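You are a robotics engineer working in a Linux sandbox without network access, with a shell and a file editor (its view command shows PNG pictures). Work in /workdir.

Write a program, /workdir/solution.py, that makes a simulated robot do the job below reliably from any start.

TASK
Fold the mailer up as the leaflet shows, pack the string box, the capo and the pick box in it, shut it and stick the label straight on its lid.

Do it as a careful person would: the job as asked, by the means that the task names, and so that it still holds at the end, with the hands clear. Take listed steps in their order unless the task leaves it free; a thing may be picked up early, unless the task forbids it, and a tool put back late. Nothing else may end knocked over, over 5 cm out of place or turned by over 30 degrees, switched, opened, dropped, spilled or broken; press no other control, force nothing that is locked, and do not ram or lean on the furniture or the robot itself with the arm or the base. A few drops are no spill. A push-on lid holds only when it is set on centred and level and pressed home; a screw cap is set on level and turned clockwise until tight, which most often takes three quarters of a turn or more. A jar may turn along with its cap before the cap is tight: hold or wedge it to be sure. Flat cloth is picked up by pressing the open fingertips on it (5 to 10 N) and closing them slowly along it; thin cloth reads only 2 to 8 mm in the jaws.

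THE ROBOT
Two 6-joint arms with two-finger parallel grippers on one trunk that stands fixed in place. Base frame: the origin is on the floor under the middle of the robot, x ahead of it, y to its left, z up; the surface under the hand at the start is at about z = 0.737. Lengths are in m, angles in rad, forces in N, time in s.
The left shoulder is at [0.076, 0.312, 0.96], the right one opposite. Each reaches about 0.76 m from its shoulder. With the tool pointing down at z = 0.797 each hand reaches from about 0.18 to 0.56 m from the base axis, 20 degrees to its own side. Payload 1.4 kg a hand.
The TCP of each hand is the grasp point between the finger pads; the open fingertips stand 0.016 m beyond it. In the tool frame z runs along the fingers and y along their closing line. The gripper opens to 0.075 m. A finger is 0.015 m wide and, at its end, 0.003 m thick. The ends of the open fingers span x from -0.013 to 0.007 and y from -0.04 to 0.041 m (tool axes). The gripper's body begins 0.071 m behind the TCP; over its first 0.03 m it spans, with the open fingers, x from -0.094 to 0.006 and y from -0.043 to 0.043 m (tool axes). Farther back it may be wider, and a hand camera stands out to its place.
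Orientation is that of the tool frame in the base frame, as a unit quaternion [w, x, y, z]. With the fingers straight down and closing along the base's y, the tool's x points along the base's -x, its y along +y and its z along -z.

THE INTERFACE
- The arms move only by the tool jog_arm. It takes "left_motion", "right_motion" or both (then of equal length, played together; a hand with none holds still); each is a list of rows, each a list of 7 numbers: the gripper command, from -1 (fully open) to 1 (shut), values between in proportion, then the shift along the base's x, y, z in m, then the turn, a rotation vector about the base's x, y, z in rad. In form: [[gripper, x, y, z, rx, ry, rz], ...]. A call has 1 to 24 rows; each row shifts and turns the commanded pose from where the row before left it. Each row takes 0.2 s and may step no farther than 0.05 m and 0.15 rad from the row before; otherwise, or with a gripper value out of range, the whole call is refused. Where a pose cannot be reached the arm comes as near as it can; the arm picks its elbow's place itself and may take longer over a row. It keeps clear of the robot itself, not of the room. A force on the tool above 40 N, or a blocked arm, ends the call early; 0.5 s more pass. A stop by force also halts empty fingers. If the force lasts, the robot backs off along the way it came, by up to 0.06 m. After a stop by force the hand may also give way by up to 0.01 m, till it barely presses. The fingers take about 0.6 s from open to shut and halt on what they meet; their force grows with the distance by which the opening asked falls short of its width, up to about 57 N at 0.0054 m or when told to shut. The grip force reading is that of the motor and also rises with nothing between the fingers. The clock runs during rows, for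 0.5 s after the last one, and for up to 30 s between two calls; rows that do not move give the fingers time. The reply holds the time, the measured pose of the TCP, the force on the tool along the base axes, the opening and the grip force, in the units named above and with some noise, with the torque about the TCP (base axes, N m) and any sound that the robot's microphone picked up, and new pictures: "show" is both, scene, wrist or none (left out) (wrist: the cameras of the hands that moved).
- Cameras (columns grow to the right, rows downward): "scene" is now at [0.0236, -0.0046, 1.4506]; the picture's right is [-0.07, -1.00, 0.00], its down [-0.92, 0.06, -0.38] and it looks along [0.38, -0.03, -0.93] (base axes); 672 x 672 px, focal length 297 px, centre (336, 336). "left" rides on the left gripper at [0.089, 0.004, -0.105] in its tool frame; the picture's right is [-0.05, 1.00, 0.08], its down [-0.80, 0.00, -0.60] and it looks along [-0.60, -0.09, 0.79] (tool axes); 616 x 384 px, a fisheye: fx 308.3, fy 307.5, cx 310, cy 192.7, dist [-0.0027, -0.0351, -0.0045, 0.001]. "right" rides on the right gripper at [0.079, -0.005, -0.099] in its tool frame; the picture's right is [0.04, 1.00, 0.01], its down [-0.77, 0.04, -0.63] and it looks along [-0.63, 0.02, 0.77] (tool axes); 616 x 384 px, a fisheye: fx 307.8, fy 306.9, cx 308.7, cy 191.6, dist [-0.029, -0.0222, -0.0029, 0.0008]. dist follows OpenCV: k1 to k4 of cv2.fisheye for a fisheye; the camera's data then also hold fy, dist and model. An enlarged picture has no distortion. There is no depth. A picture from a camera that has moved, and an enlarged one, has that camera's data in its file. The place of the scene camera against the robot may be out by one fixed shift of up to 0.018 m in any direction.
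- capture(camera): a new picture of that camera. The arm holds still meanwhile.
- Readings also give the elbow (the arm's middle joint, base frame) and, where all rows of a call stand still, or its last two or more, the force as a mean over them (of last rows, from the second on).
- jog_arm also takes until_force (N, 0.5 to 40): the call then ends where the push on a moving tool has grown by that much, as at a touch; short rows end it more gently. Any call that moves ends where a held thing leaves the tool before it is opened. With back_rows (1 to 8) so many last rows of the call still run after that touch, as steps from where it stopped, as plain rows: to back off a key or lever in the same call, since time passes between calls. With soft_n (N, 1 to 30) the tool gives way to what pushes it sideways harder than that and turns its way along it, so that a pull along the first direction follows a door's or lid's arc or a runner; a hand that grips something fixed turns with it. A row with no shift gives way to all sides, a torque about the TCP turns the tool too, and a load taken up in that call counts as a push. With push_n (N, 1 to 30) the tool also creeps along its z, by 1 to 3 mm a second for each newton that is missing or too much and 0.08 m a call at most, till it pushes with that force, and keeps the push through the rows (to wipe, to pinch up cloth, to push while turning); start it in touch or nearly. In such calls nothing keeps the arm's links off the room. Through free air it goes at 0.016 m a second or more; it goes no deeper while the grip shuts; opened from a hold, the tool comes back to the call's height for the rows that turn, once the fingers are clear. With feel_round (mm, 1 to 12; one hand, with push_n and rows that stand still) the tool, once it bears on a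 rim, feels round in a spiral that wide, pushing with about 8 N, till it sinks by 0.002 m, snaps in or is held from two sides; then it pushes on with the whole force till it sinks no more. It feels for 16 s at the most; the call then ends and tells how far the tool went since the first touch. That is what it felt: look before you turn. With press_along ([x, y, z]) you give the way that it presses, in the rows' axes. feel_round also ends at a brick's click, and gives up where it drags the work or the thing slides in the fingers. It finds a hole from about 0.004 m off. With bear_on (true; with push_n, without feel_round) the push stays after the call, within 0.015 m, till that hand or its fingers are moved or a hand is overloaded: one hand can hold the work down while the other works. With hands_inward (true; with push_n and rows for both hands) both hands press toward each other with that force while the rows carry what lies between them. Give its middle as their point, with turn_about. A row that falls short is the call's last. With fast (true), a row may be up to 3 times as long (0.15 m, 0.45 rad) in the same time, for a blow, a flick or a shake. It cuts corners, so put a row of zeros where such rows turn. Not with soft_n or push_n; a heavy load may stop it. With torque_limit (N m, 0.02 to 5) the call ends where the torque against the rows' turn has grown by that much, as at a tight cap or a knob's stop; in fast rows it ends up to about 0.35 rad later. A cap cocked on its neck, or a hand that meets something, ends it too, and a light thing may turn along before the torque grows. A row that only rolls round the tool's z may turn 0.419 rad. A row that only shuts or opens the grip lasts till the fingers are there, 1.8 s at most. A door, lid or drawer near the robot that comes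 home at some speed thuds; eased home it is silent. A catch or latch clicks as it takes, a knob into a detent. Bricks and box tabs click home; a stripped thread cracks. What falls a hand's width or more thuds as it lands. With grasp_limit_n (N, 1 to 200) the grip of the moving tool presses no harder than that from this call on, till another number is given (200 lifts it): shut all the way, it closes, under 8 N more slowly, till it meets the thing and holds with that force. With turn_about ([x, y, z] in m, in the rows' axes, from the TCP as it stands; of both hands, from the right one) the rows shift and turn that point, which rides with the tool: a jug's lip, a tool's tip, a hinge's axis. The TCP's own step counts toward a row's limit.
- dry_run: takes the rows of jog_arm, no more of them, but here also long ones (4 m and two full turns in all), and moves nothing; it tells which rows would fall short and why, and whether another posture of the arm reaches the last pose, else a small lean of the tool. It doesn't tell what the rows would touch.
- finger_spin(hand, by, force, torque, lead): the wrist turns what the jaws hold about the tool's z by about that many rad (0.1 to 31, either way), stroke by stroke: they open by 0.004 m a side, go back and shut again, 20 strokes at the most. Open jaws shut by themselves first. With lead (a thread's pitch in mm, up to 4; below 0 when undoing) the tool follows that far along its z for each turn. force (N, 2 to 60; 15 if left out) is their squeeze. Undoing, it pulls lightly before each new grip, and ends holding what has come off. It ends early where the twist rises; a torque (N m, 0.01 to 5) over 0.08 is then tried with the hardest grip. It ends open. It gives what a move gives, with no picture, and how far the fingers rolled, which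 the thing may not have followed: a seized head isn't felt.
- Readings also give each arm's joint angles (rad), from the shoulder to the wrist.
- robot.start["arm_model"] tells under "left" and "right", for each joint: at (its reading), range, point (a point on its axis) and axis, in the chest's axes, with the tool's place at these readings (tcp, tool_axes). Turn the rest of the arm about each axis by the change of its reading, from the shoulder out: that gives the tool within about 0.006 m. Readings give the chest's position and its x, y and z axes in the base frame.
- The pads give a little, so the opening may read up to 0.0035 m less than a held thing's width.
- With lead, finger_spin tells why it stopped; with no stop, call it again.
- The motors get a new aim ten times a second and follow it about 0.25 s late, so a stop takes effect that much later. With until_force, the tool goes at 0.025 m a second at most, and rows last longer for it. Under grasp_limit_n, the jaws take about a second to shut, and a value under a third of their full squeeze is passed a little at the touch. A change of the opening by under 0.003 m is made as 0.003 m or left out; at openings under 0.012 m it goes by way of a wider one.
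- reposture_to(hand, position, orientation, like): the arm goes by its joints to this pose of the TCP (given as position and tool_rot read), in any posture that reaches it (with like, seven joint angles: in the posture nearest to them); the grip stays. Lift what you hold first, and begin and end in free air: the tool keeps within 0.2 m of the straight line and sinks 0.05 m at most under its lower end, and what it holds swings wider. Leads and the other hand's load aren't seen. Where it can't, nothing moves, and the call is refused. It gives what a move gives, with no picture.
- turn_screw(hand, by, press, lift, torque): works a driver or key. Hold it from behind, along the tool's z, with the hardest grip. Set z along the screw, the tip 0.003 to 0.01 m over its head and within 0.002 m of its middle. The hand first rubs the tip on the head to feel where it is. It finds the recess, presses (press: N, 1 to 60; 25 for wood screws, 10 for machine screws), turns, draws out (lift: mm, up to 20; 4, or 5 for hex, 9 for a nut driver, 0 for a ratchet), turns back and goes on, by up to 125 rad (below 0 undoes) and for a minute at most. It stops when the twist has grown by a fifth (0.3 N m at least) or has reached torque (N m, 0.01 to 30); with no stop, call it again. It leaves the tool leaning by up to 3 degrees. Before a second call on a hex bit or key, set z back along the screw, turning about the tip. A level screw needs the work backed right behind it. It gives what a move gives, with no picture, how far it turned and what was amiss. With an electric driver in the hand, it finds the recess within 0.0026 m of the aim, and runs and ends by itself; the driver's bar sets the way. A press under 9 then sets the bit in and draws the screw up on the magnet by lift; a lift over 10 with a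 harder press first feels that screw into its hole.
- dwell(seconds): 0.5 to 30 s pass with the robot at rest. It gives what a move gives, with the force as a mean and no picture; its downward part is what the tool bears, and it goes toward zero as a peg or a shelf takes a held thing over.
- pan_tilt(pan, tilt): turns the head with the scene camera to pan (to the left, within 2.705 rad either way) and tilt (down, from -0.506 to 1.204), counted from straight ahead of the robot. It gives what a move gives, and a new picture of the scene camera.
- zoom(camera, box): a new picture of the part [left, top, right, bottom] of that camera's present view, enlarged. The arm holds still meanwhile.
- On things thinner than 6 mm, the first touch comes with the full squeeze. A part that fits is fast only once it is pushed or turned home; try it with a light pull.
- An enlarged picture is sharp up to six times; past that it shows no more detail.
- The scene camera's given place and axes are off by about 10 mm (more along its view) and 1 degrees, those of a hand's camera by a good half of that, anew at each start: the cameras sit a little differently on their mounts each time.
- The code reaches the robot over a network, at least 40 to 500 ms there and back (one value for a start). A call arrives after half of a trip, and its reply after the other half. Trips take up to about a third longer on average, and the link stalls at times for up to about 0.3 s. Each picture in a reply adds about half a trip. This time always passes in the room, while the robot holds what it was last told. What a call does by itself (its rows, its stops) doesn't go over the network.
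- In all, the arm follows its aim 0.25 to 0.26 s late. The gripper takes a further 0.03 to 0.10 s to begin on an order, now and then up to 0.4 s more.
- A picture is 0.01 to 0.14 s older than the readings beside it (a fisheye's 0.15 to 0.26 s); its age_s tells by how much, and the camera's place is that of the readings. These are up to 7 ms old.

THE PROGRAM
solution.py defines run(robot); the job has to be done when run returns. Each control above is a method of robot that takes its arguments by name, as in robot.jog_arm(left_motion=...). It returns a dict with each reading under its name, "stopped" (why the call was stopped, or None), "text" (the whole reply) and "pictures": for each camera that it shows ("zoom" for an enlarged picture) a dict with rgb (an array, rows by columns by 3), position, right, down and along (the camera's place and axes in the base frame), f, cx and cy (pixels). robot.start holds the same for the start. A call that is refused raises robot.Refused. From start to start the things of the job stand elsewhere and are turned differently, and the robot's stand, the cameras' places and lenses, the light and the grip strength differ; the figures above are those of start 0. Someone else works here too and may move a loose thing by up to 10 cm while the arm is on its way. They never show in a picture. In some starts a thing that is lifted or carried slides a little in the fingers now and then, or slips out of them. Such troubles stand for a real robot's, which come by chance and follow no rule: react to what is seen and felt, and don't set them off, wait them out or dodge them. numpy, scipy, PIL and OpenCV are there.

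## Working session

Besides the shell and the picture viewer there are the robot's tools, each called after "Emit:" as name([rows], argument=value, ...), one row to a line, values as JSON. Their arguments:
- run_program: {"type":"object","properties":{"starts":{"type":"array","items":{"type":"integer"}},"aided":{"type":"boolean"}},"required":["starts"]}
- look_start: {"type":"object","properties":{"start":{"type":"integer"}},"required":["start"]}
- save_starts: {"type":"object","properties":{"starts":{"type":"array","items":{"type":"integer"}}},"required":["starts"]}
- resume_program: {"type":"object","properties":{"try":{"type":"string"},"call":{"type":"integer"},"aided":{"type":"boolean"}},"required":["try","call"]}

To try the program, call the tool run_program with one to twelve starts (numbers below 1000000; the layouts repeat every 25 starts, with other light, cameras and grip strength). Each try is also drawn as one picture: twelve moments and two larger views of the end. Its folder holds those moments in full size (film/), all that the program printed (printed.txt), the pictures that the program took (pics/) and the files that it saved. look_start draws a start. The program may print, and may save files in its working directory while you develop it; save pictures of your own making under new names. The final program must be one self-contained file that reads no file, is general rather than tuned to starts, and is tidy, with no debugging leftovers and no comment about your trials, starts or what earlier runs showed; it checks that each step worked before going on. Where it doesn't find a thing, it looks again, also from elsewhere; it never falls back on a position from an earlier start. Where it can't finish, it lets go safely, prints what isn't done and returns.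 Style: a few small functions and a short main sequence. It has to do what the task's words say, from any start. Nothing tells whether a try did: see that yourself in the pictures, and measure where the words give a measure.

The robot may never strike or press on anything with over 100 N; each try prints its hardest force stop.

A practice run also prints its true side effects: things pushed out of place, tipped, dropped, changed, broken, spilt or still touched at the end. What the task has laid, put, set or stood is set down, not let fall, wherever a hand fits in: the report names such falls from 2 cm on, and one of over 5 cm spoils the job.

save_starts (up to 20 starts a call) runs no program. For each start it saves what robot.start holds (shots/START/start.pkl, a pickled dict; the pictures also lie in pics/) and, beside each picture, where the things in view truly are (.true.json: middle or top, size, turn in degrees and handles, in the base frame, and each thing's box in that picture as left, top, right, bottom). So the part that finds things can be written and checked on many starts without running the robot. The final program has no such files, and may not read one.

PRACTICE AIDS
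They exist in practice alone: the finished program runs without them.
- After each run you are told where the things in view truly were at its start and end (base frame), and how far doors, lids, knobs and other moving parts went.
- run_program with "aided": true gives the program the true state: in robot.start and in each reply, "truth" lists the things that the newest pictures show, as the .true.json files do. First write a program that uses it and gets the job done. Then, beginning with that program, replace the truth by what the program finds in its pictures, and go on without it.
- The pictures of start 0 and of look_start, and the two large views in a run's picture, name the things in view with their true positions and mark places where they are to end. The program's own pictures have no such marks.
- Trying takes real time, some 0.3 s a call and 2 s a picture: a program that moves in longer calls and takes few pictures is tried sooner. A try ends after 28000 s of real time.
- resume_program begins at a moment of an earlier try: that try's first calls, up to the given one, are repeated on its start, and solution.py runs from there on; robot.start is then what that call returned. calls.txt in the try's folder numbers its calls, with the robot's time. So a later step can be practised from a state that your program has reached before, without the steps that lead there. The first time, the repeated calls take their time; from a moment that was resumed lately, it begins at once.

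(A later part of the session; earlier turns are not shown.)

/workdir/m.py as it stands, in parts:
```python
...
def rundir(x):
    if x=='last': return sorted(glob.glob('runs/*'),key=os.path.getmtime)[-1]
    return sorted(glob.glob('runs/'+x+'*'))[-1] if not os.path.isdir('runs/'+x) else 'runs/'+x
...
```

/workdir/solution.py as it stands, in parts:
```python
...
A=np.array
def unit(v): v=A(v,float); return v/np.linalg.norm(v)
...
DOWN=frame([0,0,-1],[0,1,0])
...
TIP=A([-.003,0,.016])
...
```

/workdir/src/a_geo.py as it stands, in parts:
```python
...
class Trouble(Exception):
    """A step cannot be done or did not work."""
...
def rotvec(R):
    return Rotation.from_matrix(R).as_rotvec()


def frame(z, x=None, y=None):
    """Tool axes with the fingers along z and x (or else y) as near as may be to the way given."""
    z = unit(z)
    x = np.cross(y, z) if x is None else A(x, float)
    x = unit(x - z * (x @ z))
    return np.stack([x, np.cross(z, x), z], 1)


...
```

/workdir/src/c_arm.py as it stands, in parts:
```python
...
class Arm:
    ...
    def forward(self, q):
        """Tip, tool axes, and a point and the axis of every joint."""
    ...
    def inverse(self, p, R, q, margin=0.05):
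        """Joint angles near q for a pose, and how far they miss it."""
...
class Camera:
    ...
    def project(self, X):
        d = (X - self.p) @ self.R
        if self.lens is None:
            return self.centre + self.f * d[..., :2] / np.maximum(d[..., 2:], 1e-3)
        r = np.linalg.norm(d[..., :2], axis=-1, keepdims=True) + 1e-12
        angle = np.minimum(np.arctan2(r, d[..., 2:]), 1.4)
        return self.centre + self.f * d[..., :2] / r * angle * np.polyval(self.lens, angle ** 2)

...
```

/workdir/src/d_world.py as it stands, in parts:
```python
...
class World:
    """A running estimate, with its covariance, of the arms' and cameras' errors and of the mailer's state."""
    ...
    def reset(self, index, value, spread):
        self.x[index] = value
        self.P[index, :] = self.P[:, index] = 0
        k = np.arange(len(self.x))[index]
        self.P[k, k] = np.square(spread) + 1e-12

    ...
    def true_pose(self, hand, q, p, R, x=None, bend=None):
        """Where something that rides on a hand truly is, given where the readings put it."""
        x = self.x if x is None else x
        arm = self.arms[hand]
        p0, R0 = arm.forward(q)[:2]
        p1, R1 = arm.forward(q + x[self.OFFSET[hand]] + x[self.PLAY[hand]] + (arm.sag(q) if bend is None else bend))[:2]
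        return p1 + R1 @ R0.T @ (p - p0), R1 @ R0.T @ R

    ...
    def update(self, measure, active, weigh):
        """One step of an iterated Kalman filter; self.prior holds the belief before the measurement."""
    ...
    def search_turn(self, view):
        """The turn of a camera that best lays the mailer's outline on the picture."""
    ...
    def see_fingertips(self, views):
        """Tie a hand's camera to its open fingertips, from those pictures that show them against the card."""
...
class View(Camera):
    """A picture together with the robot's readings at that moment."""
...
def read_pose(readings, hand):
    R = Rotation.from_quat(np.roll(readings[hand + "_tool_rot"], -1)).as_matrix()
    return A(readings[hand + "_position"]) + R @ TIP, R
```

View /tmp/a.png

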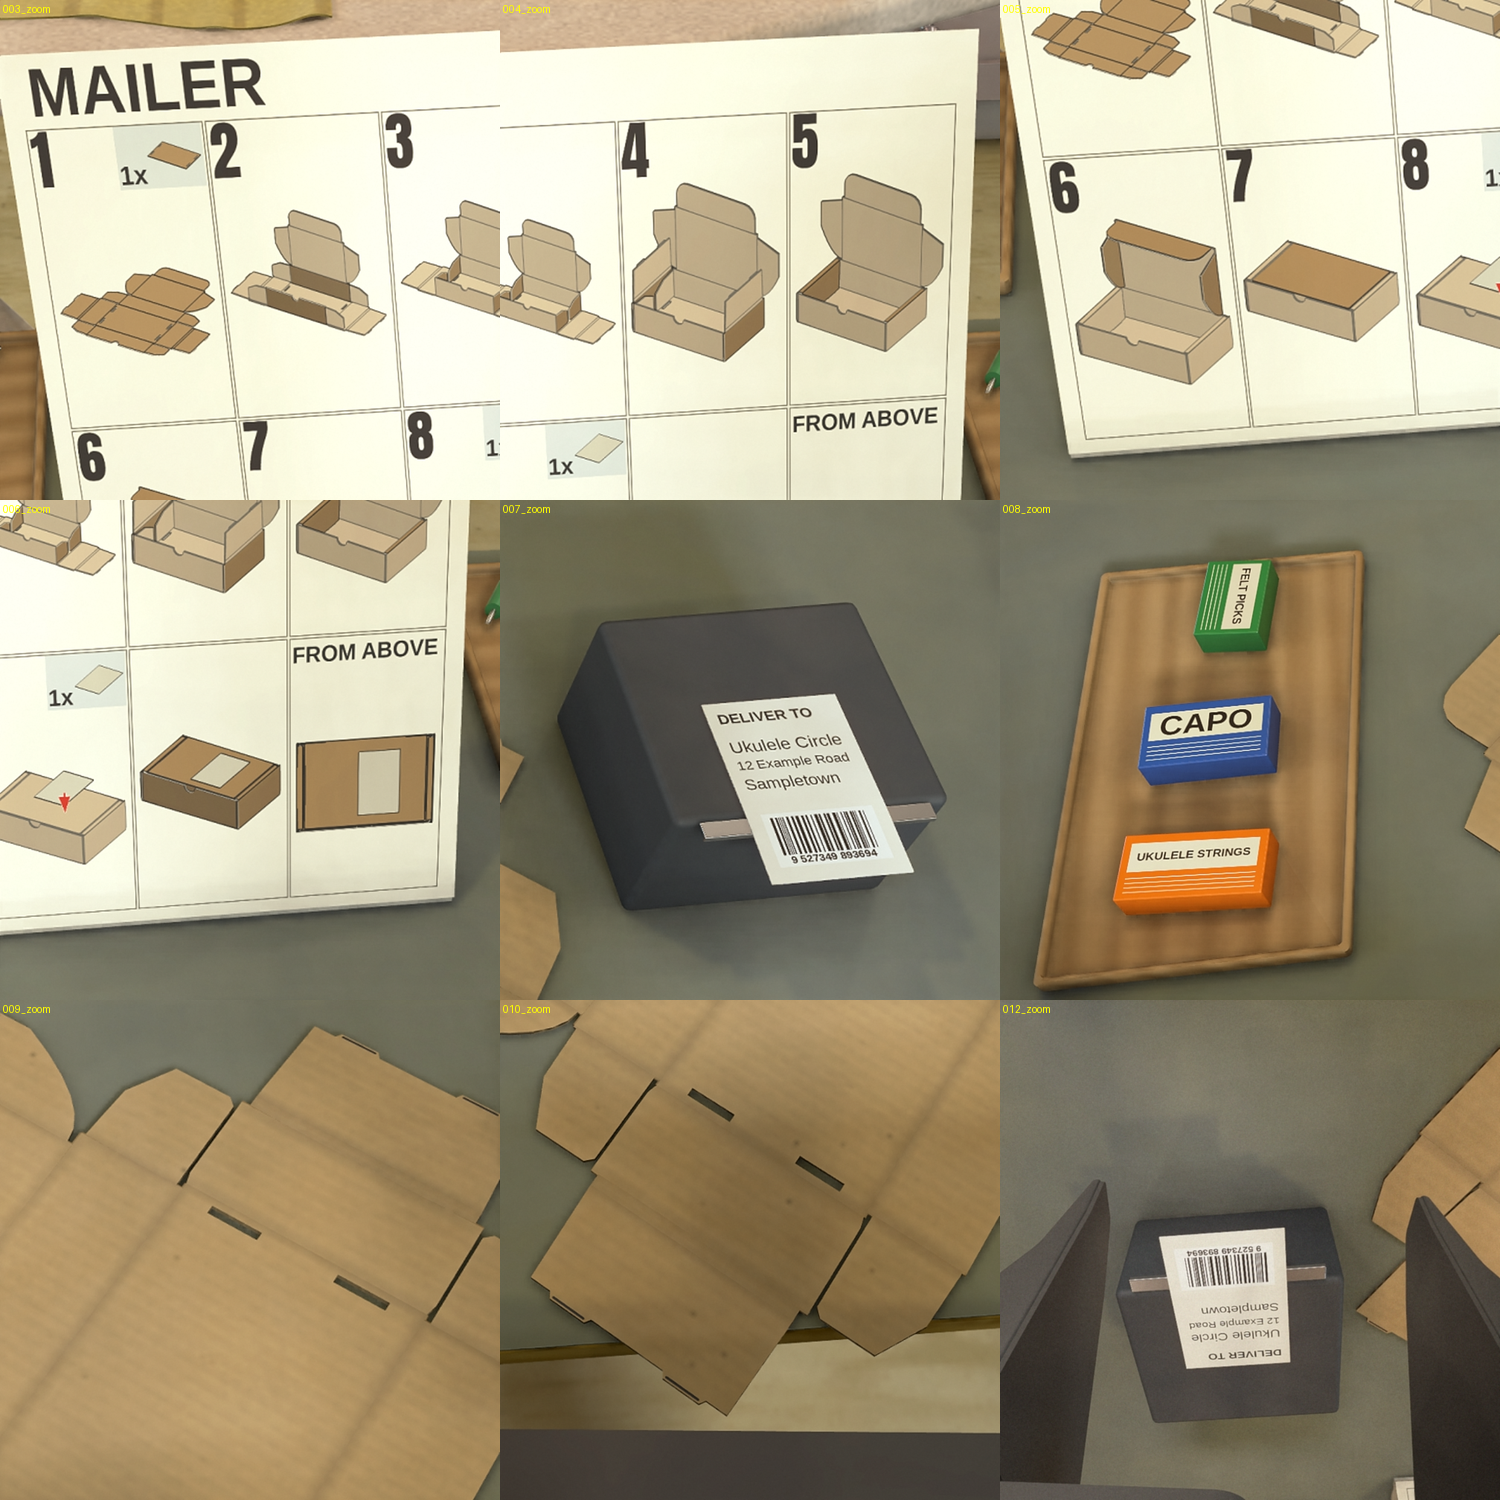

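```bash
cd /workdir && cat > src/e_rig.py <<'E'
# ---------------------------------------------------------------- moving

OPEN = 0.075


def between(a, b, share):
    """The pose part of the way from a to b."""
    return a[0] + (b[0] - a[0]) * share, rot(rotvec(b[1] @ a[1].T) * share) @ a[1]


class Rig:
    """The robot, moved by true fingertip poses. A waypoint is (place, tool axes) or (place, tool axes, opening)."""

    def __init__(self, robot):
        self.robot, self.now = robot, dict(robot.start)
        self.arms = {h: Arm(self.now, h) for h in HANDS}
        self.world = World(self.arms)
        self.sent = {h: read_pose(self.now, h) for h in HANDS}      # the command, as the readings would give it
        self.goal = dict(self.sent)                                 # where the fingertips are meant to be
        self.trim = {h: np.zeros(3) for h in HANDS}                 # what is added to make up for friction
        self.gap = {h: OPEN for h in HANDS}

    def call(self, control, **arguments):
        self.now.update(getattr(self.robot, control)(**arguments))
        return self.now

    def joints(self, hand):
        return A(self.now[hand + "_joint angles"])[JOINTS]

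    def pose(self, hand):
        self.world.reset(self.world.PLAY[hand], 0, 0)
        return self.world.true_pose(hand, self.joints(hand), *read_pose(self.now, hand))

    def lag(self, hand):
        """How far the fingertips stay behind the command: what they press with."""
        return self.sent[hand][0] - read_pose(self.now, hand)[0]

    def command_for(self, hand, p, R, q):
        """The command that brings the fingertips to a true pose, its joint angles, and whether it is in reach."""
        arm = self.arms[hand]
        error = self.world.x[self.world.OFFSET[hand]] + arm.sag(q)
        p0, R0 = arm.forward(q)[:2]
        p1, R1 = arm.forward(q + error)[:2]
        q, _ = arm.inverse(p - (p1 - p0), R0 @ R1.T @ R, q)
        p0, R0 = arm.forward(q)[:2]
        p1, R1 = arm.forward(q + self.world.x[self.world.OFFSET[hand]] + arm.sag(q))[:2]
        p, R = p - (p1 - p0), R0 @ R1.T @ R
        q, miss = arm.inverse(p, R, q)
        return p, R, q, miss < 0.002

    def interpolate(self, ways, step, turn):
        """Cut the hands' ways into steps that they take together."""
        steps, last = {h: [] for h in ways}, {h: (*self.goal[h], self.gap[h]) for h in ways}
        for k in range(max(map(len, ways.values()))):
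            to = {h: (*way[min(k, len(way) - 1)], last[h][2])[:3] for h, way in ways.items()}
            n = max(max(np.linalg.norm(to[h][0] - last[h][0]) / step, np.linalg.norm(rotvec(to[h][1] @ last[h][1].T)) / turn, 1)
                    for h in ways)
            for h in ways:
                steps[h] += [(*between(last[h], to[h], s), to[h][2]) for s in np.linspace(0, 1, int(np.ceil(n - 1e-6)) + 1)[1:]]
            last = to
        return steps

    def reaches(self, hand, way):
        q = self.joints(hand)
        for p, R, _ in self.interpolate({hand: way}, 0.06, 0.3)[hand]:
            q, fine = self.command_for(hand, p, R, q)[2:]
            if not fine:
                return False
        return True

    def move(self, ways, step=0.035, turn=0.13, wait=0, **options):
        """Take the hands along their waypoints. Tells whether they went the whole way."""
        rows, poses = {}, {}
        for hand, steps in self.interpolate(ways, step, turn).items():
            q, (p0, R0) = self.joints(hand), self.sent[hand]
            rows[hand], poses[hand] = [], []
            for p, R, gap in steps + steps[-1:] * wait:
                p1, R1, q, fine = self.command_for(hand, p + self.trim[hand], R, q)
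                if not fine:
                    raise Trouble(f"the {hand} hand cannot reach {np.round(p, 3)}")
                shift, spin = p1 - R1 @ TIP - (p0 - R0 @ TIP), rotvec(R1 @ R0.T)
                shift, spin = shift / max(1, np.linalg.norm(shift) / 0.0499), spin / max(1, np.linalg.norm(spin) / 0.1499)
                p0, R0 = p0 - R0 @ TIP + shift + rot(spin) @ R0 @ TIP, rot(spin) @ R0
                rows[hand].append([float(n) for n in (1 - 2 * gap / OPEN, *shift, *spin)])
                poses[hand].append(((p0, R0), (p, R), gap))
        for k in range(0, len(rows[hand]), 24):
            self.call("jog_arm", **{h + "_motion": rows[h][k:k + 24] for h in rows}, **options)
            halted = [h for h in rows if self.now["stopped"] or h + " hand out of reach" in self.now["text"]]
            for h in rows:
                self.sent[h], self.goal[h], self.gap[h] = poses[h][k:k + 24][-1]
            for h in halted:
                self.sent[h], self.goal[h], self.trim[h] = read_pose(self.now, h), self.pose(h), np.zeros(3)
            if halted:
                return False
        return True

    def shift(self, hand, by, **options):
        p, R = self.goal[hand]
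        return self.move({hand: [(p + by, R)]}, **options)

    def settle(self, *hands, within=0.0008):
        """Make up for the joints' friction, in free air."""
        for _ in range(4):
            miss = {h: self.goal[h][0] - self.pose(h)[0] for h in hands}
            miss = {h: m for h, m in miss.items() if np.linalg.norm(m) > within}
            if not miss:
                return
            for h in miss:
                self.trim[h] = np.clip(self.trim[h] + miss[h], -0.008, 0.008)
            self.move({h: [self.goal[h]] for h in miss})

    def view(self, name):
        return View(self.call("capture", camera=name)["pictures"][name], name, self.now, self.arms)

    def close_view(self, centre, half):
        """An enlarged picture of the scene around a point."""
        head = self.head
        head.p, head.R = head.told
        uv, size = head.project(centre), head.f[0] * half / ((centre - head.p) @ head.R[:, 2])
        corner = np.clip(uv - size, 0, A(head.rgb.shape[1::-1]) - 1 - 2 * size).astype(int)
        box = [int(n) for n in (*corner, *(corner + int(2 * size)))]
        return View(self.call("zoom", camera="scene", box=box)["pictures"]["zoom"], "scene", self.now, self.arms)

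    def turn_head(self, pan, tilt):
        self.head = View(self.call("pan_tilt", pan=pan, tilt=tilt)["pictures"]["scene"], "scene", self.now, self.arms)
        return self.head

    # Places and ways in the mailer's frame (mm, degrees).

    def at(self, u, v, w=0):
        R, t = self.world.box()
        return t + R @ A([u, v, w]) / 1000

    def way(self, u, v, w=0):
        return self.world.box()[0] @ unit([u, v, w])

    def local(self, p):
        R, t = self.world.box()
        return (p - t) @ R * 1000

E
cat > dev/dbg.py <<'E'
# ---- development helpers
import pickle,base64,zlib,time
np.set_printoptions(suppress=True,precision=1,linewidth=170)
_call=Rig.call
def _c(self,control,**k):
    r=_call(self,control,**k); self.n=getattr(self,'n',0)+1
    if control=='jog_arm':
        extra=[l for l in r['text'].split('\n') if l and not l.startswith(('t:','left_','right_','chest','head','truth','left joints','right joints','pictures'))]
        if r['stopped'] or extra: print('  !',self.n,r['stopped'],extra)
    return r
Rig.call=_c
def mark(rig,name):
    d={k:v for k,v in rig.__dict__.items() if k not in('robot','now','arms','world','head')}
    d['W']={k:v for k,v in rig.world.__dict__.items() if k not in('arms','prior')}
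    d['arms']={h:a.__dict__ for h,a in rig.arms.items()}; d['now']={k:v for k,v in rig.now.items() if k not in('pictures','truth')}
    if hasattr(rig,'head'): d['head']={k:(v if k!='rgb' else v.shape) for k,v in rig.head.__dict__.items() if k!='marks'}
    pickle.dump(d,open(f'mark_{name}.pkl','wb')); print('mark',name,rig.n,'t',rig.now['t'])
def restore(robot):
    d=pickle.loads(zlib.decompress(base64.b64decode(STATE))); rig=Rig.__new__(Rig); rig.robot=robot; rig.arms={}
    for h,a in d.pop('arms').items(): rig.arms[h]=Arm.__new__(Arm); rig.arms[h].__dict__=a
    rig.world=World(rig.arms); rig.world.__dict__.update(d.pop('W'))
    if 'head' in d: rig.head=View.__new__(View); rig.head.__dict__=d.pop('head'); rig.head.rgb=np.zeros(rig.head.rgb,np.uint8)
    rig.__dict__.update(d); rig.now.update(robot.start); return rig
def things(rig):
    t=rig.now.get('truth',[]); t=t['things'] if isinstance(t,dict) else t
    return {x['name']:x for x in t}
SHORT={'front wall':'front','back wall':'back','lid':'lid','tuck flap':'tuck'}
for s_,k_ in(('right','R'),('left','L')):
    for a_,b_ in(('front ear','fear'),('back ear','bear'),('outer wall','outer'),('wall top','top'),('inner wall','inner'),('lid wing','wing')): SHORT[s_+' '+a_]=b_+k_
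def angles(rig):
    return {SHORT[n[7:]]:t['now'] for n,t in things(rig).items() if n.startswith('mailer') and 'now' in t}
def tell(rig,tag=''):
    T=things(rig); m=T.get('mailer'); s=''
    if m: s=f"box {(A(m['centre'])*1000).round().astype(int)} yaw {m['yaw']:.0f} tilt {m['tilt']}"
    print('   ',rig.n,tag,s,' '.join(f'{k}={v:.0f}' for k,v in angles(rig).items() if abs(v)>.6))
def show(rig,h,tag=''):
    R=rig.world.box()[0]
    print(rig.n,tag,h[0],'at',rig.local(rig.pose(h)[0]),'lag',rig.lag(h)@R*1000,'F',A(rig.now[h+'_wrist_force'])@R,'gap %.1f'%(rig.now[h+'_finger_gap']*1000))
def peek(rig,u,v,w=20,half=.13,tag=''):
    V=rig.close_view(rig.at(u,v,w),half); tell(rig,tag); return V
def overlay(rig,view,name):
    im=view.rgb.copy(); uv,vis,good=view.marks
    for q,g in zip(uv[vis],good[vis]): cv2.circle(im,(int(round(q[0])),int(round(q[1]))),1,(0,255,0) if g else (255,0,0),-1)
    cv2.imwrite(f'ov_{rig.n:03d}_{name}.png',im[...,::-1])
E
cat > mk.py <<'E'
#!/usr/bin/env python3
# mk.py EXP [RUN MARK]: build solution.py from src + dev/dbg.py + dev/EXP.py (+ embedded state)
import sys,glob,os,pickle,zlib,base64
from m import rundir
s=''.join(open(f).read()+'\n' for f in sorted(glob.glob('src/*.py')))+open('dev/dbg.py').read()+'\n'
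if len(sys.argv)>2:
    d=rundir(sys.argv[2]); b=open(f'{d}/mark_{sys.argv[3]}.pkl','rb').read()
    s+='STATE=%r\n'%base64.b64encode(zlib.compress(b)); print('resume',os.path.basename(d),'call',pickle.loads(b)['n'])
else: s+='STATE=None\n'
s+=open(f'dev/{sys.argv[1]}.py').read()
open('solution.py','w').write(s); compile(s,'s','exec')
E
chmod +x mk.py
cat > dev/x1.py <<'E'
def lean(azimuth,tilt,roll):
    """tool whose body leans toward the azimuth (base frame, deg), rolled from DOWN"""
    a=rad(azimuth); return rot(A([-np.sin(a),np.cos(a),0])*rad(tilt))@rot(UP*rad(roll))@DOWN
def run(robot):
    rig=Rig(robot); w=rig.world; m=things(rig)['mailer']
    w.reset(w.BOX,[*m['centre'][:2],m['centre'][2]-.0014,0,0,rad(m['yaw'])],[.003,.003,.003,0,0,.02])
    park={'left':(A([.22,.45,.96]),DOWN),'right':(A([.22,-.42,.96]),DOWN)}
    rig.move({h:[park[h]] for h in HANDS}); rig.turn_head(0,1.15)
    v=rig.close_view(rig.at(0,80),.28); v.shift=w.search_turn(v); print('scene',w.see(v))
    for h,s in(('left',1),('right',-1)):
        views=[]; good=0
        for dx,dy,dz,az,tilt,roll in((.06,.03,.15,0,0,0),(.02,.08,.09,90,35,0),(.1,.0,.08,180,25,60),(.0,.06,.08,90,10,-90),(.05,-.04,.08,120,40,-60),(.08,.1,.08,45,25,45),(-.02,.02,.08,0,20,-30),(.1,.05,.07,150,35,-100)):
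            way=[(rig.at(0,0)+[dx,s*dy,dz],lean(s*az,tilt,s*roll))]
            if not rig.reaches(h,way): print('skip',h,az,tilt,roll); continue
            rig.move({h:way},wait=1); v=rig.view(h)
            if not good: v.shift=w.search_turn(v)
            p0=rig.local(rig.pose(h)[0]); sh=w.see(v,(16,10,6,4,2.5,2) if good<4 else (8,5,3,2)); good+=sh>.55; views.append(v)
            print(h,round(sh,2),rig.local(rig.pose(h)[0])-p0,rig.lag(h)*1000)
        print(w.see_fingertips(views),np.degrees(w.x[w.OFFSET[h]]),w.x[w.MOUNT[h]]*1000)
        rig.move({h:[park[h]]})
    mark(rig,'cal')
E
sed -i 's/def reply(s,text=.."\?):/&/' dev/mock.py; ./mk.py x1 && python3 dev/mock.py 7 2>&1 | tail -30
```

```text
scene 0.7051671732522796
left 0.96 [14.3 -4.8 -0.8] [-0.  0.  0.]
left 0.95 [-1.  -1.1 -1.4] [-0.  0.  0.]
left 0.95 [ 0.   0.8 -0. ] [-0.  0.  0.]
left 0.95 [ 0.1 -0.   0.2] [-0.  0.  0.]
left 0.94 [-0.1  0.7 -0.1] [-0.  0.  0.]
left 0.96 [-0.1 -0.6 -0.4] [-0.  0.  0.]
left 0.96 [-0.  -0.   0.5] [-0.  0.  0.]
left 0.93 [-0.   0.1 -0. ] [0. 0. 0.]
False [ 1.4  0.   0.1 -1.  -0.1  0.1] [-5.6 -1.4  2.8  3.8 -9.9 -2.7]
right 0.77 [4.  1.7 5.4] [0. 0. 0.]
right 0.74 [ 3.5  0.6 -1.1] [ 0. -0.  0.]
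right 0.74 [-0.   0.4  0.1] [ 0. -0.  0.]
right 0.74 [-0.5  0.7  0.4] [ 0. -0.  0.]
right 0.83 [-0.1  1.4  0.6] [ 0. -0.  0.]
right 0.77 [ 0.7  0.4 -0.1] [ 0. -0.  0.]
right 0.86 [-0.1 -0.   0.3] [ 0. -0.  0.]
right 0.69 [-0.1  0.2  0. ] [ 0. -0.  0.]
False [-1.7  1.1 -0.2  0.1  0.1  0.2] [ 15.6  15.4 -10.2 -15.   19.1  -3.2]
mark cal 37 t 57.70000000000001
mock calls 37 t 57.70000000000001
```

Emit:
run_program(starts=[7], aided=true)

```text
start 7: the program ran to its end; ended at 65 s after 37 calls; force stops 0; side effects: none; picture: runs/012_start7/film.png
truly, at the start (base frame, m): mailer middle [0.344, 0.01, 0.736], turned -88.0 degrees; string box middle [0.407, 0.363, 0.751], turned -87.0 degrees; mailer inside top [0.348, 0.011, 0.738], turned -88.0 degrees; capo middle [0.49, 0.372, 0.751], turned -84.0 degrees; pick box middle [0.57, 0.35, 0.749], turned -112.0 degrees; label middle [0.482, -0.247, 0.81], turned -91.0 degrees; mailer front wall middle [0.255, 0.008, 0.736], turned to 0.0 degrees (shut 90.0, open 0.0); mailer right front ear middle [0.26, -0.114, 0.736], turned to -0.0 degrees (shut 90.0, open 0.0); mailer right outer wall middle [0.348, -0.115, 0.736], turned to 0.0 degrees (shut 90.0, open 0.0); mailer right wall top middle [0.349, -0.146, 0.736], turned to 0.0 degrees (shut 90.0, open 0.0); mailer left front ear middle [0.253, 0.13, 0.736], turned to -0.0 degrees (shut 90.0, open 0.0); mailer back wall middle [0.433, 0.013, 0.736], turned to -0.0 degrees (shut 90.0, open 0.0); mailer right inner wall middle [0.35, -0.177, 0.736], turned to 0.0 degrees (shut 90.0, open 0.0); mailer left outer wall middle [0.34, 0.136, 0.736], turned to 0.0 degrees (shut 90.0, open 0.0); mailer right back ear middle [0.436, -0.109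, 0.736], turned to 0.0 degrees (shut 90.0, open 0.0); black player clock key middle [0.213, 0.826, 0.782], slid to -0.0 (shut 0.0, open 0.003)
truly, at the end (base frame, m): mailer middle [0.344, 0.01, 0.736], turned -88.0 degrees; string box middle [0.407, 0.363, 0.751], turned -87.0 degrees; mailer inside top [0.348, 0.011, 0.738], turned -88.0 degrees; capo middle [0.49, 0.372, 0.751], turned -84.0 degrees; pick box middle [0.57, 0.35, 0.749], turned -112.0 degrees; label middle [0.482, -0.247, 0.81], turned -91.0 degrees; empty can middle [0.114, -0.614, 0.955], turned -179.0 degrees; empty can middle [0.029, -0.616, 0.955], turned -179.0 degrees; mailer left inner wall middle [0.338, 0.198, 0.736], turned to 0.0 degrees (shut 90.0, open 0.0); mailer right inner wall middle [0.35, -0.177, 0.736], turned to 0.0 degrees (shut 90.0, open 0.0); spares tray middle [0.49, 0.372, 0.741], turned -84.0 degrees; mailer left wall top middle [0.339, 0.167, 0.736], turned to 0.0 degrees (shut 90.0, open 0.0); mailer right wall top middle [0.349, -0.146, 0.736], turned to 0.0 degrees (shut 90.0, open 0.0); mailer right front ear middle [0.26, -0.114, 0.736], turned to -0.0 degrees (shut 90.0, open 0.0); mailer left front ear middle [0.253, 0.13, 0.736], turned to -0.0 degrees (shut 90.0, open 0.0); label feeder middle [0.52, -0.248, 0.772], turned -91.0 degrees
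truly, parts that move: mailer front wall turns from 90 (shut) to 0 (open) degrees: 0 at the start, 0 to 0 on the way, 0 at the end; mailer right front ear turns from 90 (shut) to 0 (open) degrees: -0 at the start, -0 to -0 on the way, -0 at the end; mailer right outer wall turns from 90 (shut) to 0 (open) degrees: 0 at the start, 0 to 0 on the way, 0 at the end; mailer right wall top turns from 90 (shut) to 0 (open) degrees: 0 at the start, 0 to 0 on the way, 0 at the end; mailer left front ear turns from 90 (shut) to 0 (open) degrees: -0 at the start, -0 to -0 on the way, -0 at the end; mailer back wall turns from 90 (shut) to 0 (open) degrees: -0 at the start, -0 to -0 on the way, -0 at the end; mailer right inner wall turns from 90 (shut) to 0 (open) degrees: 0 at the start, 0 to 0 on the way, 0 at the end; mailer left outer wall turns from 90 (shut) to 0 (open) degrees: 0 at the start, 0 to 0 on the way, 0 at the end
scene 0.8328267477203647
left 0.94 [-0.4  4.4 -1.5] [ 1.2  2.7 -2.1]
left 0.89 [2.9 1.4 5. ] [-1.7 -0.3  2.4]
left 0.88 [-1.8 -0.9  0.1] [ 1.  -1.  -0.7]
left 0.84 [-0.6  0.7 -0.3] [ 1.  -0.2  2. ]
left 0.98 [-0.   0.3 -0.3] [-0.4 -1.1 -3.7]
left 0.91 [ 0.2  0.2 -0. ] [-0.4 -0.7 -1.9]
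left 0.81 [ 0.2 -0.1 -0.6] [-0.5 -0.8  2.4]
left 0.79 [ 0.1 -0.5 -0.6] [1.8 0.4 2.8]
True [-0.1 -0.7 -0.5  0.9  0.7 -1.9] [-2.6  3.7  8.5  5.8 -0.3  1.1]
right 0.94 [-0.9 -0.5  7.4] [-0.3 -0.9 -2.3]
right 0.95 [ 0.9 -0.2  0.1] [ 0.8 -1.7  1.3]
right 0.94 [-0.   0.  -0.4] [ 0.2 -0.  -0.9]
right 0.82 [-0.1  0.6  0.2] [0.  0.4 1. ]
right 0.89 [-0.   0.2  0.5] [-1.8 -0.3 -3.2]
right 0.91 [-0.6  0.4  0.3] [-1.1 -1.3 -0.4]
right 0.88 [ 0.1 -0.  -0.2] [-0.4  0.3  0.5]
right 0.76 [-0.4 -0.3  0. ] [ 1.  -0.6  2.7]
True [-0.4 -0.8 -0.2  0.8 -0.6  3.2] [ 0.9  2.  -3.4 -0.5  1.9 -7.8]
mark cal 37 t 65.0
```

```bash
cd /workdir && cat > dev/x2.py <<'E'
def T(rig,du,dv,tilt,x=None,y=None):
    """tool leaning toward (du,dv) by tilt"""
    d=rig.way(du,dv); z=-d*np.sin(rad(tilt))-UP*np.cos(rad(tilt))
    return frame(z,x=None if x is None else rig.way(*x),y=None if y is None else rig.way(*y))
def run(robot):
    rig=restore(robot); at=rig.at; L,R='left','right'
    RL=T(rig,-1,0,35,x=(0,-1,0)); RR=T(rig,1,0,35,x=(0,-1,0))
    rig.move({L:[(at(-60,0,100),RL,0),(at(20,0,20),RL)],R:[(at(215,-20,120),RR,0),(at(221,-20,12),RR)]})
    rig.settle(R); show(rig,R)
    rig.move({L:[(at(20,0,-8),RL)]},step=.01); show(rig,L)
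    rig.move({R:[(at(219,-20,4),RR)]},step=.005); rig.settle(R); show(rig,R)
    rig.move({R:[(at(219,-20,-1),RR)]},step=.003); show(rig,R); peek(rig,200,0,0,.07)
    rig.move({R:[(at(207,-20,0),RR)]},step=.003); show(rig,R); peek(rig,200,0,0,.07)
    for a in(4,8,14,22,32,45):
        rig.move({R:[(at(98.4+108*np.cos(rad(a)),-20,108*np.sin(rad(a))),RR)]},step=.004); show(rig,R,a); peek(rig,170,0,0,.1)
    rig.shift(R,rig.way(1,0,0)*.04); show(rig,R); peek(rig,170,0,0,.1)
    rig.call('dwell',seconds=5); peek(rig,170,0,0,.1)
E
./mk.py x2 012 cal
```

```text
resume 012_start7 call 37
```

Emit:
resume_program(try="012_start7", call=37, aided=true)

```text
start 7: the program ran to its end; ended at 96 s after 31 calls; force stops 0; side effects: pa mailer is still touched; picture: runs/013_start7/film.png
truly, at the start (base frame, m): mailer middle [0.344, 0.01, 0.736], turned -88.0 degrees; string box middle [0.407, 0.363, 0.751], turned -87.0 degrees; mailer inside top [0.348, 0.011, 0.738], turned -88.0 degrees; capo middle [0.49, 0.372, 0.751], turned -84.0 degrees; pick box middle [0.57, 0.35, 0.749], turned -112.0 degrees; label middle [0.482, -0.247, 0.81], turned -91.0 degrees; mailer front wall middle [0.255, 0.008, 0.736], turned to 0.0 degrees (shut 90.0, open 0.0); mailer right front ear middle [0.26, -0.114, 0.736], turned to -0.0 degrees (shut 90.0, open 0.0); mailer right outer wall middle [0.348, -0.115, 0.736], turned to 0.0 degrees (shut 90.0, open 0.0); mailer right wall top middle [0.349, -0.146, 0.736], turned to 0.0 degrees (shut 90.0, open 0.0); mailer left front ear middle [0.253, 0.13, 0.736], turned to -0.0 degrees (shut 90.0, open 0.0); mailer back wall middle [0.433, 0.013, 0.736], turned to -0.0 degrees (shut 90.0, open 0.0); mailer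 right inner wall middle [0.35, -0.177, 0.736], turned to 0.0 degrees (shut 90.0, open 0.0); mailer left outer wall middle [0.34, 0.136, 0.736], turned to 0.0 degrees (shut 90.0, open 0.0); mailer right back ear middle [0.436, -0.109, 0.736], turned to 0.0 degrees (shut 90.0, open 0.0); black player clock key middle [0.213, 0.826, 0.782], slid to -0.0 (shut 0.0, open 0.003)
truly, at the end (base frame, m): mailer middle [0.345, 0.01, 0.736], turned -88.0 degrees; string box middle [0.407, 0.363, 0.751], turned -87.0 degrees; mailer inside top [0.349, 0.01, 0.738], turned -88.0 degrees; capo middle [0.49, 0.372, 0.751], turned -84.0 degrees; label middle [0.482, -0.247, 0.81], turned -91.0 degrees; mailer front wall middle [0.257, 0.007, 0.736], turned to 0.0 degrees (shut 90.0, open 0.0); mailer back wall middle [0.435, 0.013, 0.736], turned to -0.0 degrees (shut 90.0, open 0.0); mailer right inner wall middle [0.351, -0.177, 0.736], turned to -0.0 degrees (shut 90.0, open 0.0); mailer right wall top middle [0.35, -0.147, 0.736], turned to -0.0 degrees (shut 90.0, open 0.0); mailer right outer wall middle [0.349, -0.116, 0.736], turned to 0.0 degrees (shut 90.0, open 0.0); mailer left outer wall middle [0.342, 0.136, 0.736], turned to 0.0 degrees (shut 90.0, open 0.0); mailer right front ear middle [0.261, -0.115, 0.736], turned to 0.0 degrees (shut 90.0, open 0.0); mailer right back ear middle [0.437, -0.109, 0.736], turned to 0.0 degrees (shut 90.0, open 0.0); mailer left front ear middle [0.254, 0.13, 0.736], turned to 0.0 degrees (shut 90.0, open 0.0); mailer left back ear middle [0.429, 0.135, 0.736], turned to 0.0 degrees (shut 90.0, open 0.0); mailer left wall top middle [0.341, 0.167, 0.736], turned to -0.0 degrees (shut 90.0, open 0.0)
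truly, parts that move: mailer front wall turns from 90 (shut) to 0 (open) degrees: 0 at the start, 0 to 0 on the way, 0 at the end; mailer right front ear turns from 90 (shut) to 0 (open) degrees: -0 at the start, -0 to -0 on the way, 0 at the end; mailer right outer wall turns from 90 (shut) to 0 (open) degrees: 0 at the start, 0 to 0 on the way, 0 at the end; mailer right wall top turns from 90 (shut) to 0 (open) degrees: 0 at the start, 0 to 0 on the way, -0 at the end; mailer left front ear turns from 90 (shut) to 0 (open) degrees: -0 at the start, -0 to -0 on the way, 0 at the end; mailer back wall turns from 90 (shut) to 0 (open) degrees: -0 at the start, -0 to -0 on the way, -0 at the end; mailer right inner wall turns from 90 (shut) to 0 (open) degrees: 0 at the start, 0 to 0 on the way, -0 at the end; mailer left outer wall turns from 90 (shut) to 0 (open) degrees: 0 at the start, 0 to 0 on the way, 0 at the end
42  r at [221.7 -20.9  10.8] lag [-1.1 -0.1  2. ] F [-0.2  0.5 -0.9] gap 0.0
43  l at [21.3  1.3  2. ] lag [ -1.3  -1.3 -10.1] F [-0.7 -0.8  2. ] gap 0.0
48  r at [218.1 -21.3   3.8] lag [-0.8  0.2  1. ] F [-0.1 -0.5 -1. ] gap 0.0
49  r at [218.2 -19.7   0.7] lag [-0.9 -1.4 -1. ] F [-0.9 -0.8  1. ] gap 0.0
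    50  box [345   8 736] yaw -88 tilt 0 
51  r at [214.8 -19.4   0.8] lag [-9.6 -1.7 -0.2] F [ 3.1 -0.4  1.9] gap 0.0
    52  box [345  10 736] yaw -88 tilt 0 
53 4 r at [207.2 -20.9   5.2] lag [-2.8 -0.1  3.1] F [ 0.4 -0.1 -0.7] gap 0.0
    54  box [345  10 736] yaw -88 tilt 0 
55 8 r at [205.8 -20.7  12.8] lag [-2.2 -0.4  3. ] F [-0.2 -1.1  1.1] gap 0.0
    56  box [345  10 736] yaw -88 tilt 0 
57 14 r at [204.1 -20.9  23. ] lag [-2.6 -0.   3.8] F [-0.7  0.3 -0.8] gap 0.0
    58  box [345  10 736] yaw -88 tilt 0 
59 22 r at [199.3 -22.1  37.7] lag [-2.5  1.1  3.5] F [-0.1 -0.4  0.2] gap 0.0
    60  box [345  10 736] yaw -88 tilt 0 
61 32 r at [190.4 -22.6  54.6] lag [-2.1  1.6  3.3] F [0.3 0.1 0.7] gap 0.0
    62  box [345  10 736] yaw -88 tilt 0 
63 45 r at [175.4 -22.   75. ] lag [-2.3  1.1  2.1] F [ 0.8  0.1 -0.5] gap 0.0
    64  box [345  10 736] yaw -88 tilt 0 
65  r at [213.7 -21.2  78.6] lag [-0.7  0.1 -1.6] F [ 1.1 -0.7  0.6] gap 0.0
    66  box [345  10 736] yaw -88 tilt 0 
    68  box [345  10 736] yaw -88 tilt 0
```

```bash
cd /workdir && python3 m.py last 500 3 0-200:zoom
```

```text
runs/013_start7 10 (1500, 2000)
```

View /tmp/a.png

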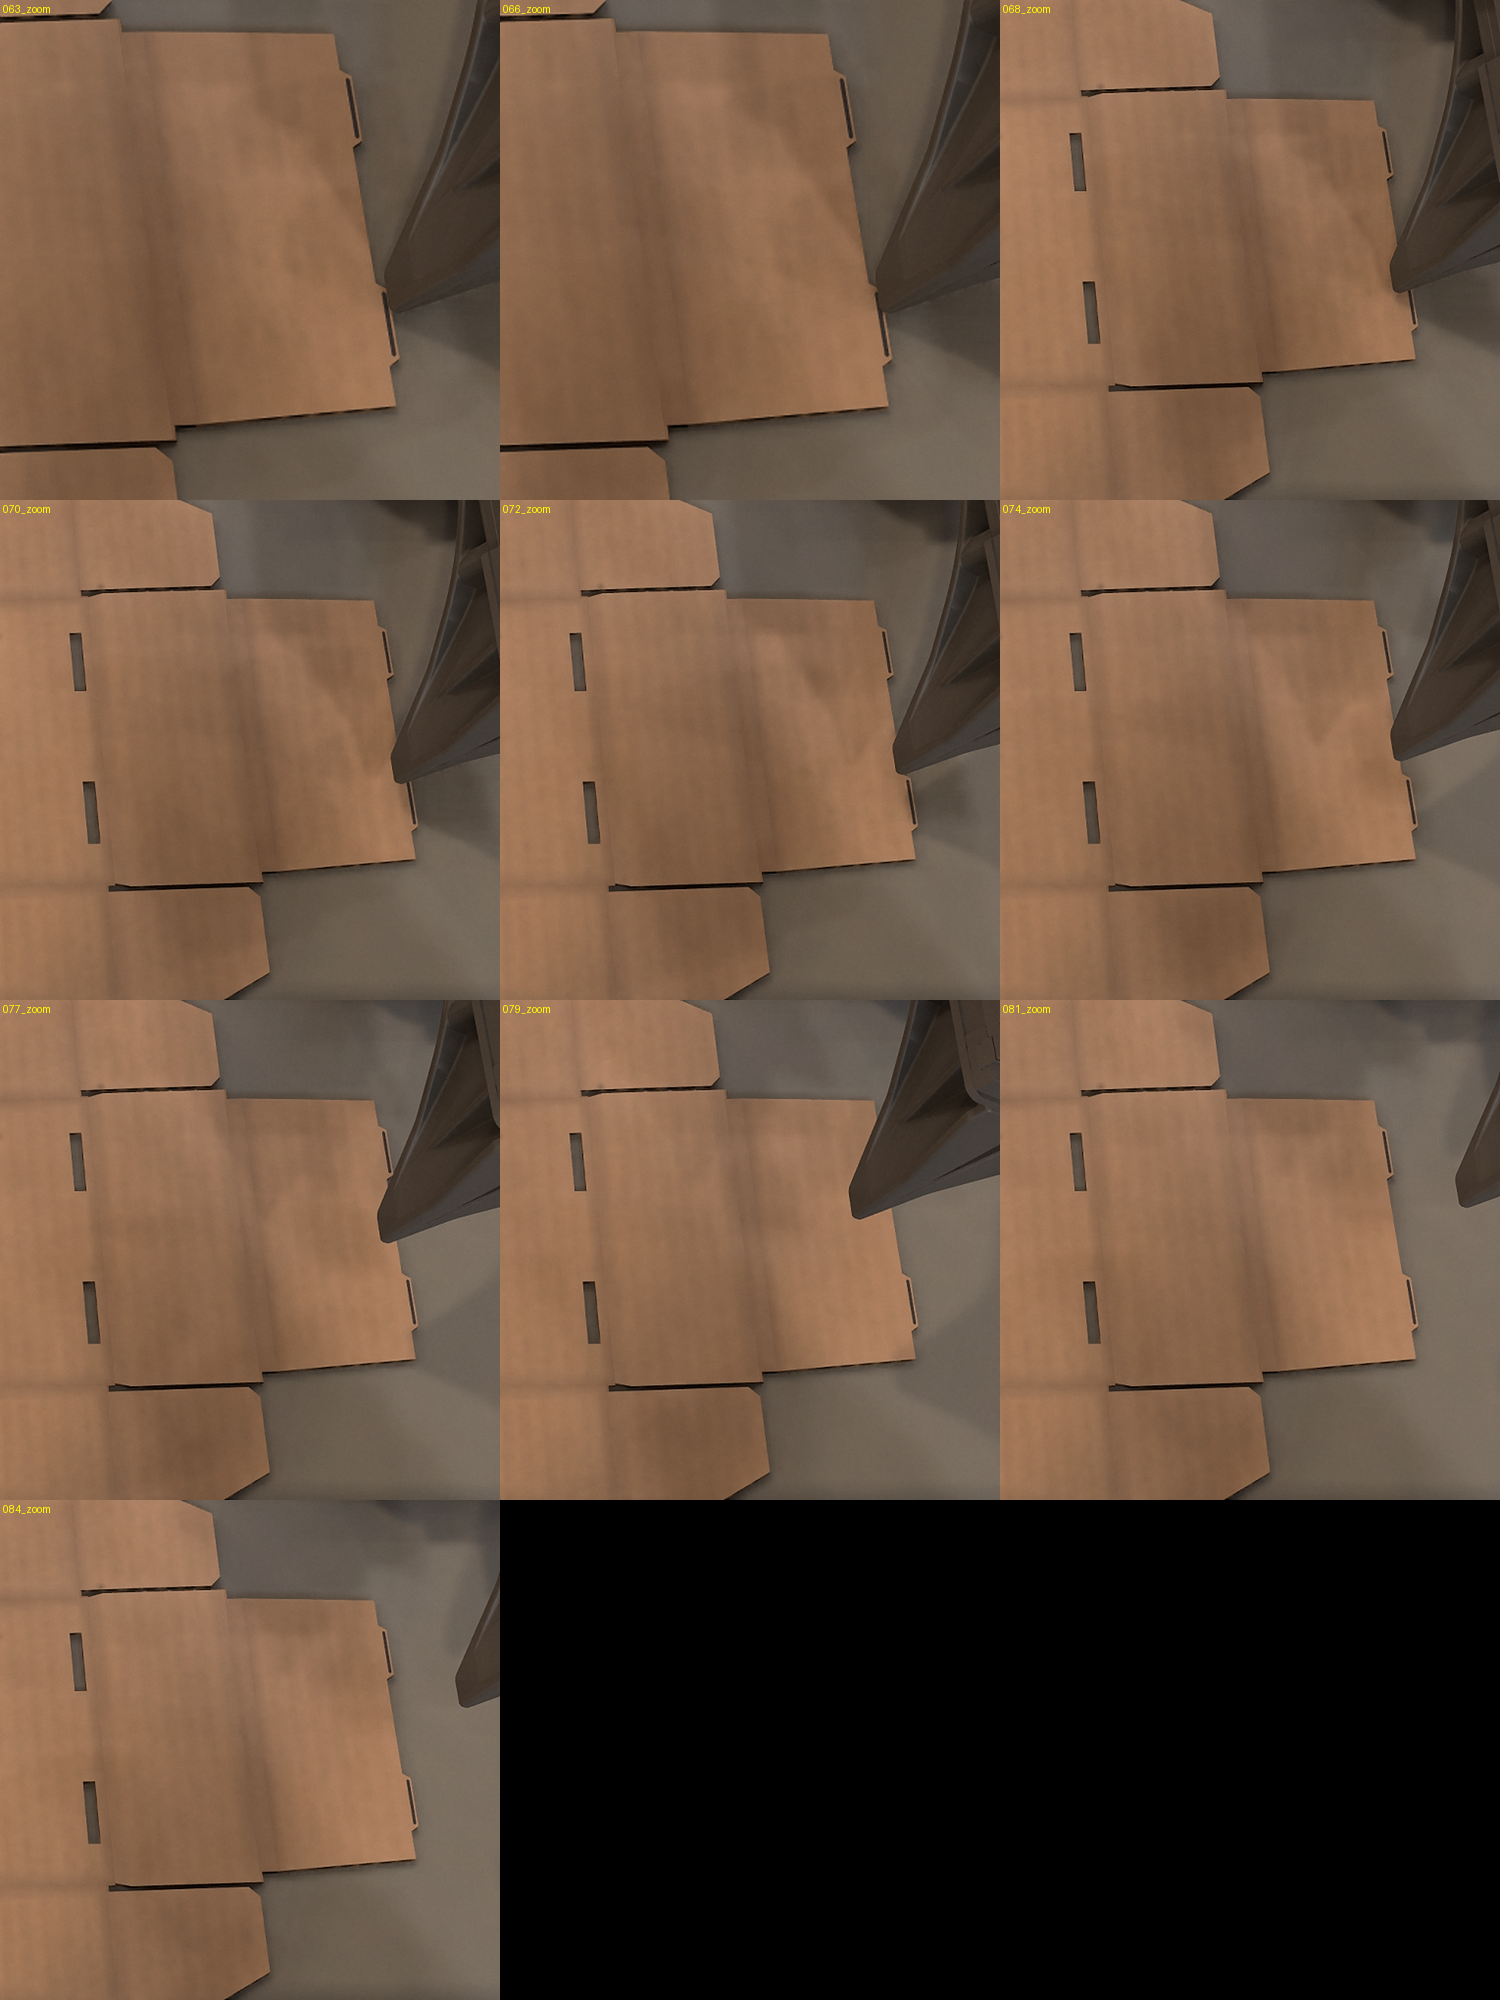

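```bash
cd /workdir && cat >> dev/dbg.py <<'E'
def T(rig,du,dv,tilt,x=None,y=None):
    """tool leaning toward (du,dv) by tilt"""
    d=rig.way(du,dv); z=-d*np.sin(rad(tilt))-UP*np.cos(rad(tilt))
    return frame(z,x=None if x is None else rig.way(*x),y=None if y is None else rig.way(*y))
E
cat > dev/x2.py <<'E'
def run(robot):
    rig=restore(robot); at=rig.at; L,R='left','right'
    RL=T(rig,-1,0,35,x=(0,-1,0))
    rig.move({L:[(at(-60,0,100),RL,0),(at(20,0,20),RL)],R:[(at(215,-20,120),DOWN,.03)]})
    rig.move({L:[(at(20,0,-14),RL)]},step=.01); show(rig,L)
    for tilt in(12,35,55):
        RR=T(rig,1,0,tilt,x=(0,-1,0)); g=.04; y=RR[:,1]*np.sign(RR[2,1]); off=y*g/2
        def P(u,w): return (at(u,0,w+2.5*np.sin(rad(tilt)))+off,RR,g)
        def S(tag): print(rig.n,tilt,tag,'tip',rig.local(rig.pose(R)[0]-off),'lag',rig.lag(R)@rig.world.box()[0]*1000,A(rig.now['right_wrist_force'])@rig.world.box()[0])
        rig.move({R:[P(220,40),P(218,5)]}); rig.settle(R)
        rig.move({R:[P(218,-2)]},step=.003); S('down')
        rig.move({R:[P(202,-1)]},step=.003); S('in'); peek(rig,200,0,0,.07)
        for a in(3,6,12):
            rig.move({R:[P(98.4+104*np.cos(rad(a)),115*np.sin(rad(a)))]},step=.002); S(a); peek(rig,190,0,0,.08)
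        rig.shift(R,rig.way(1,0,0)*.03); peek(rig,190,0,0,.08)
E
./mk.py x2 012 cal
```

```text
resume 012_start7 call 37
```

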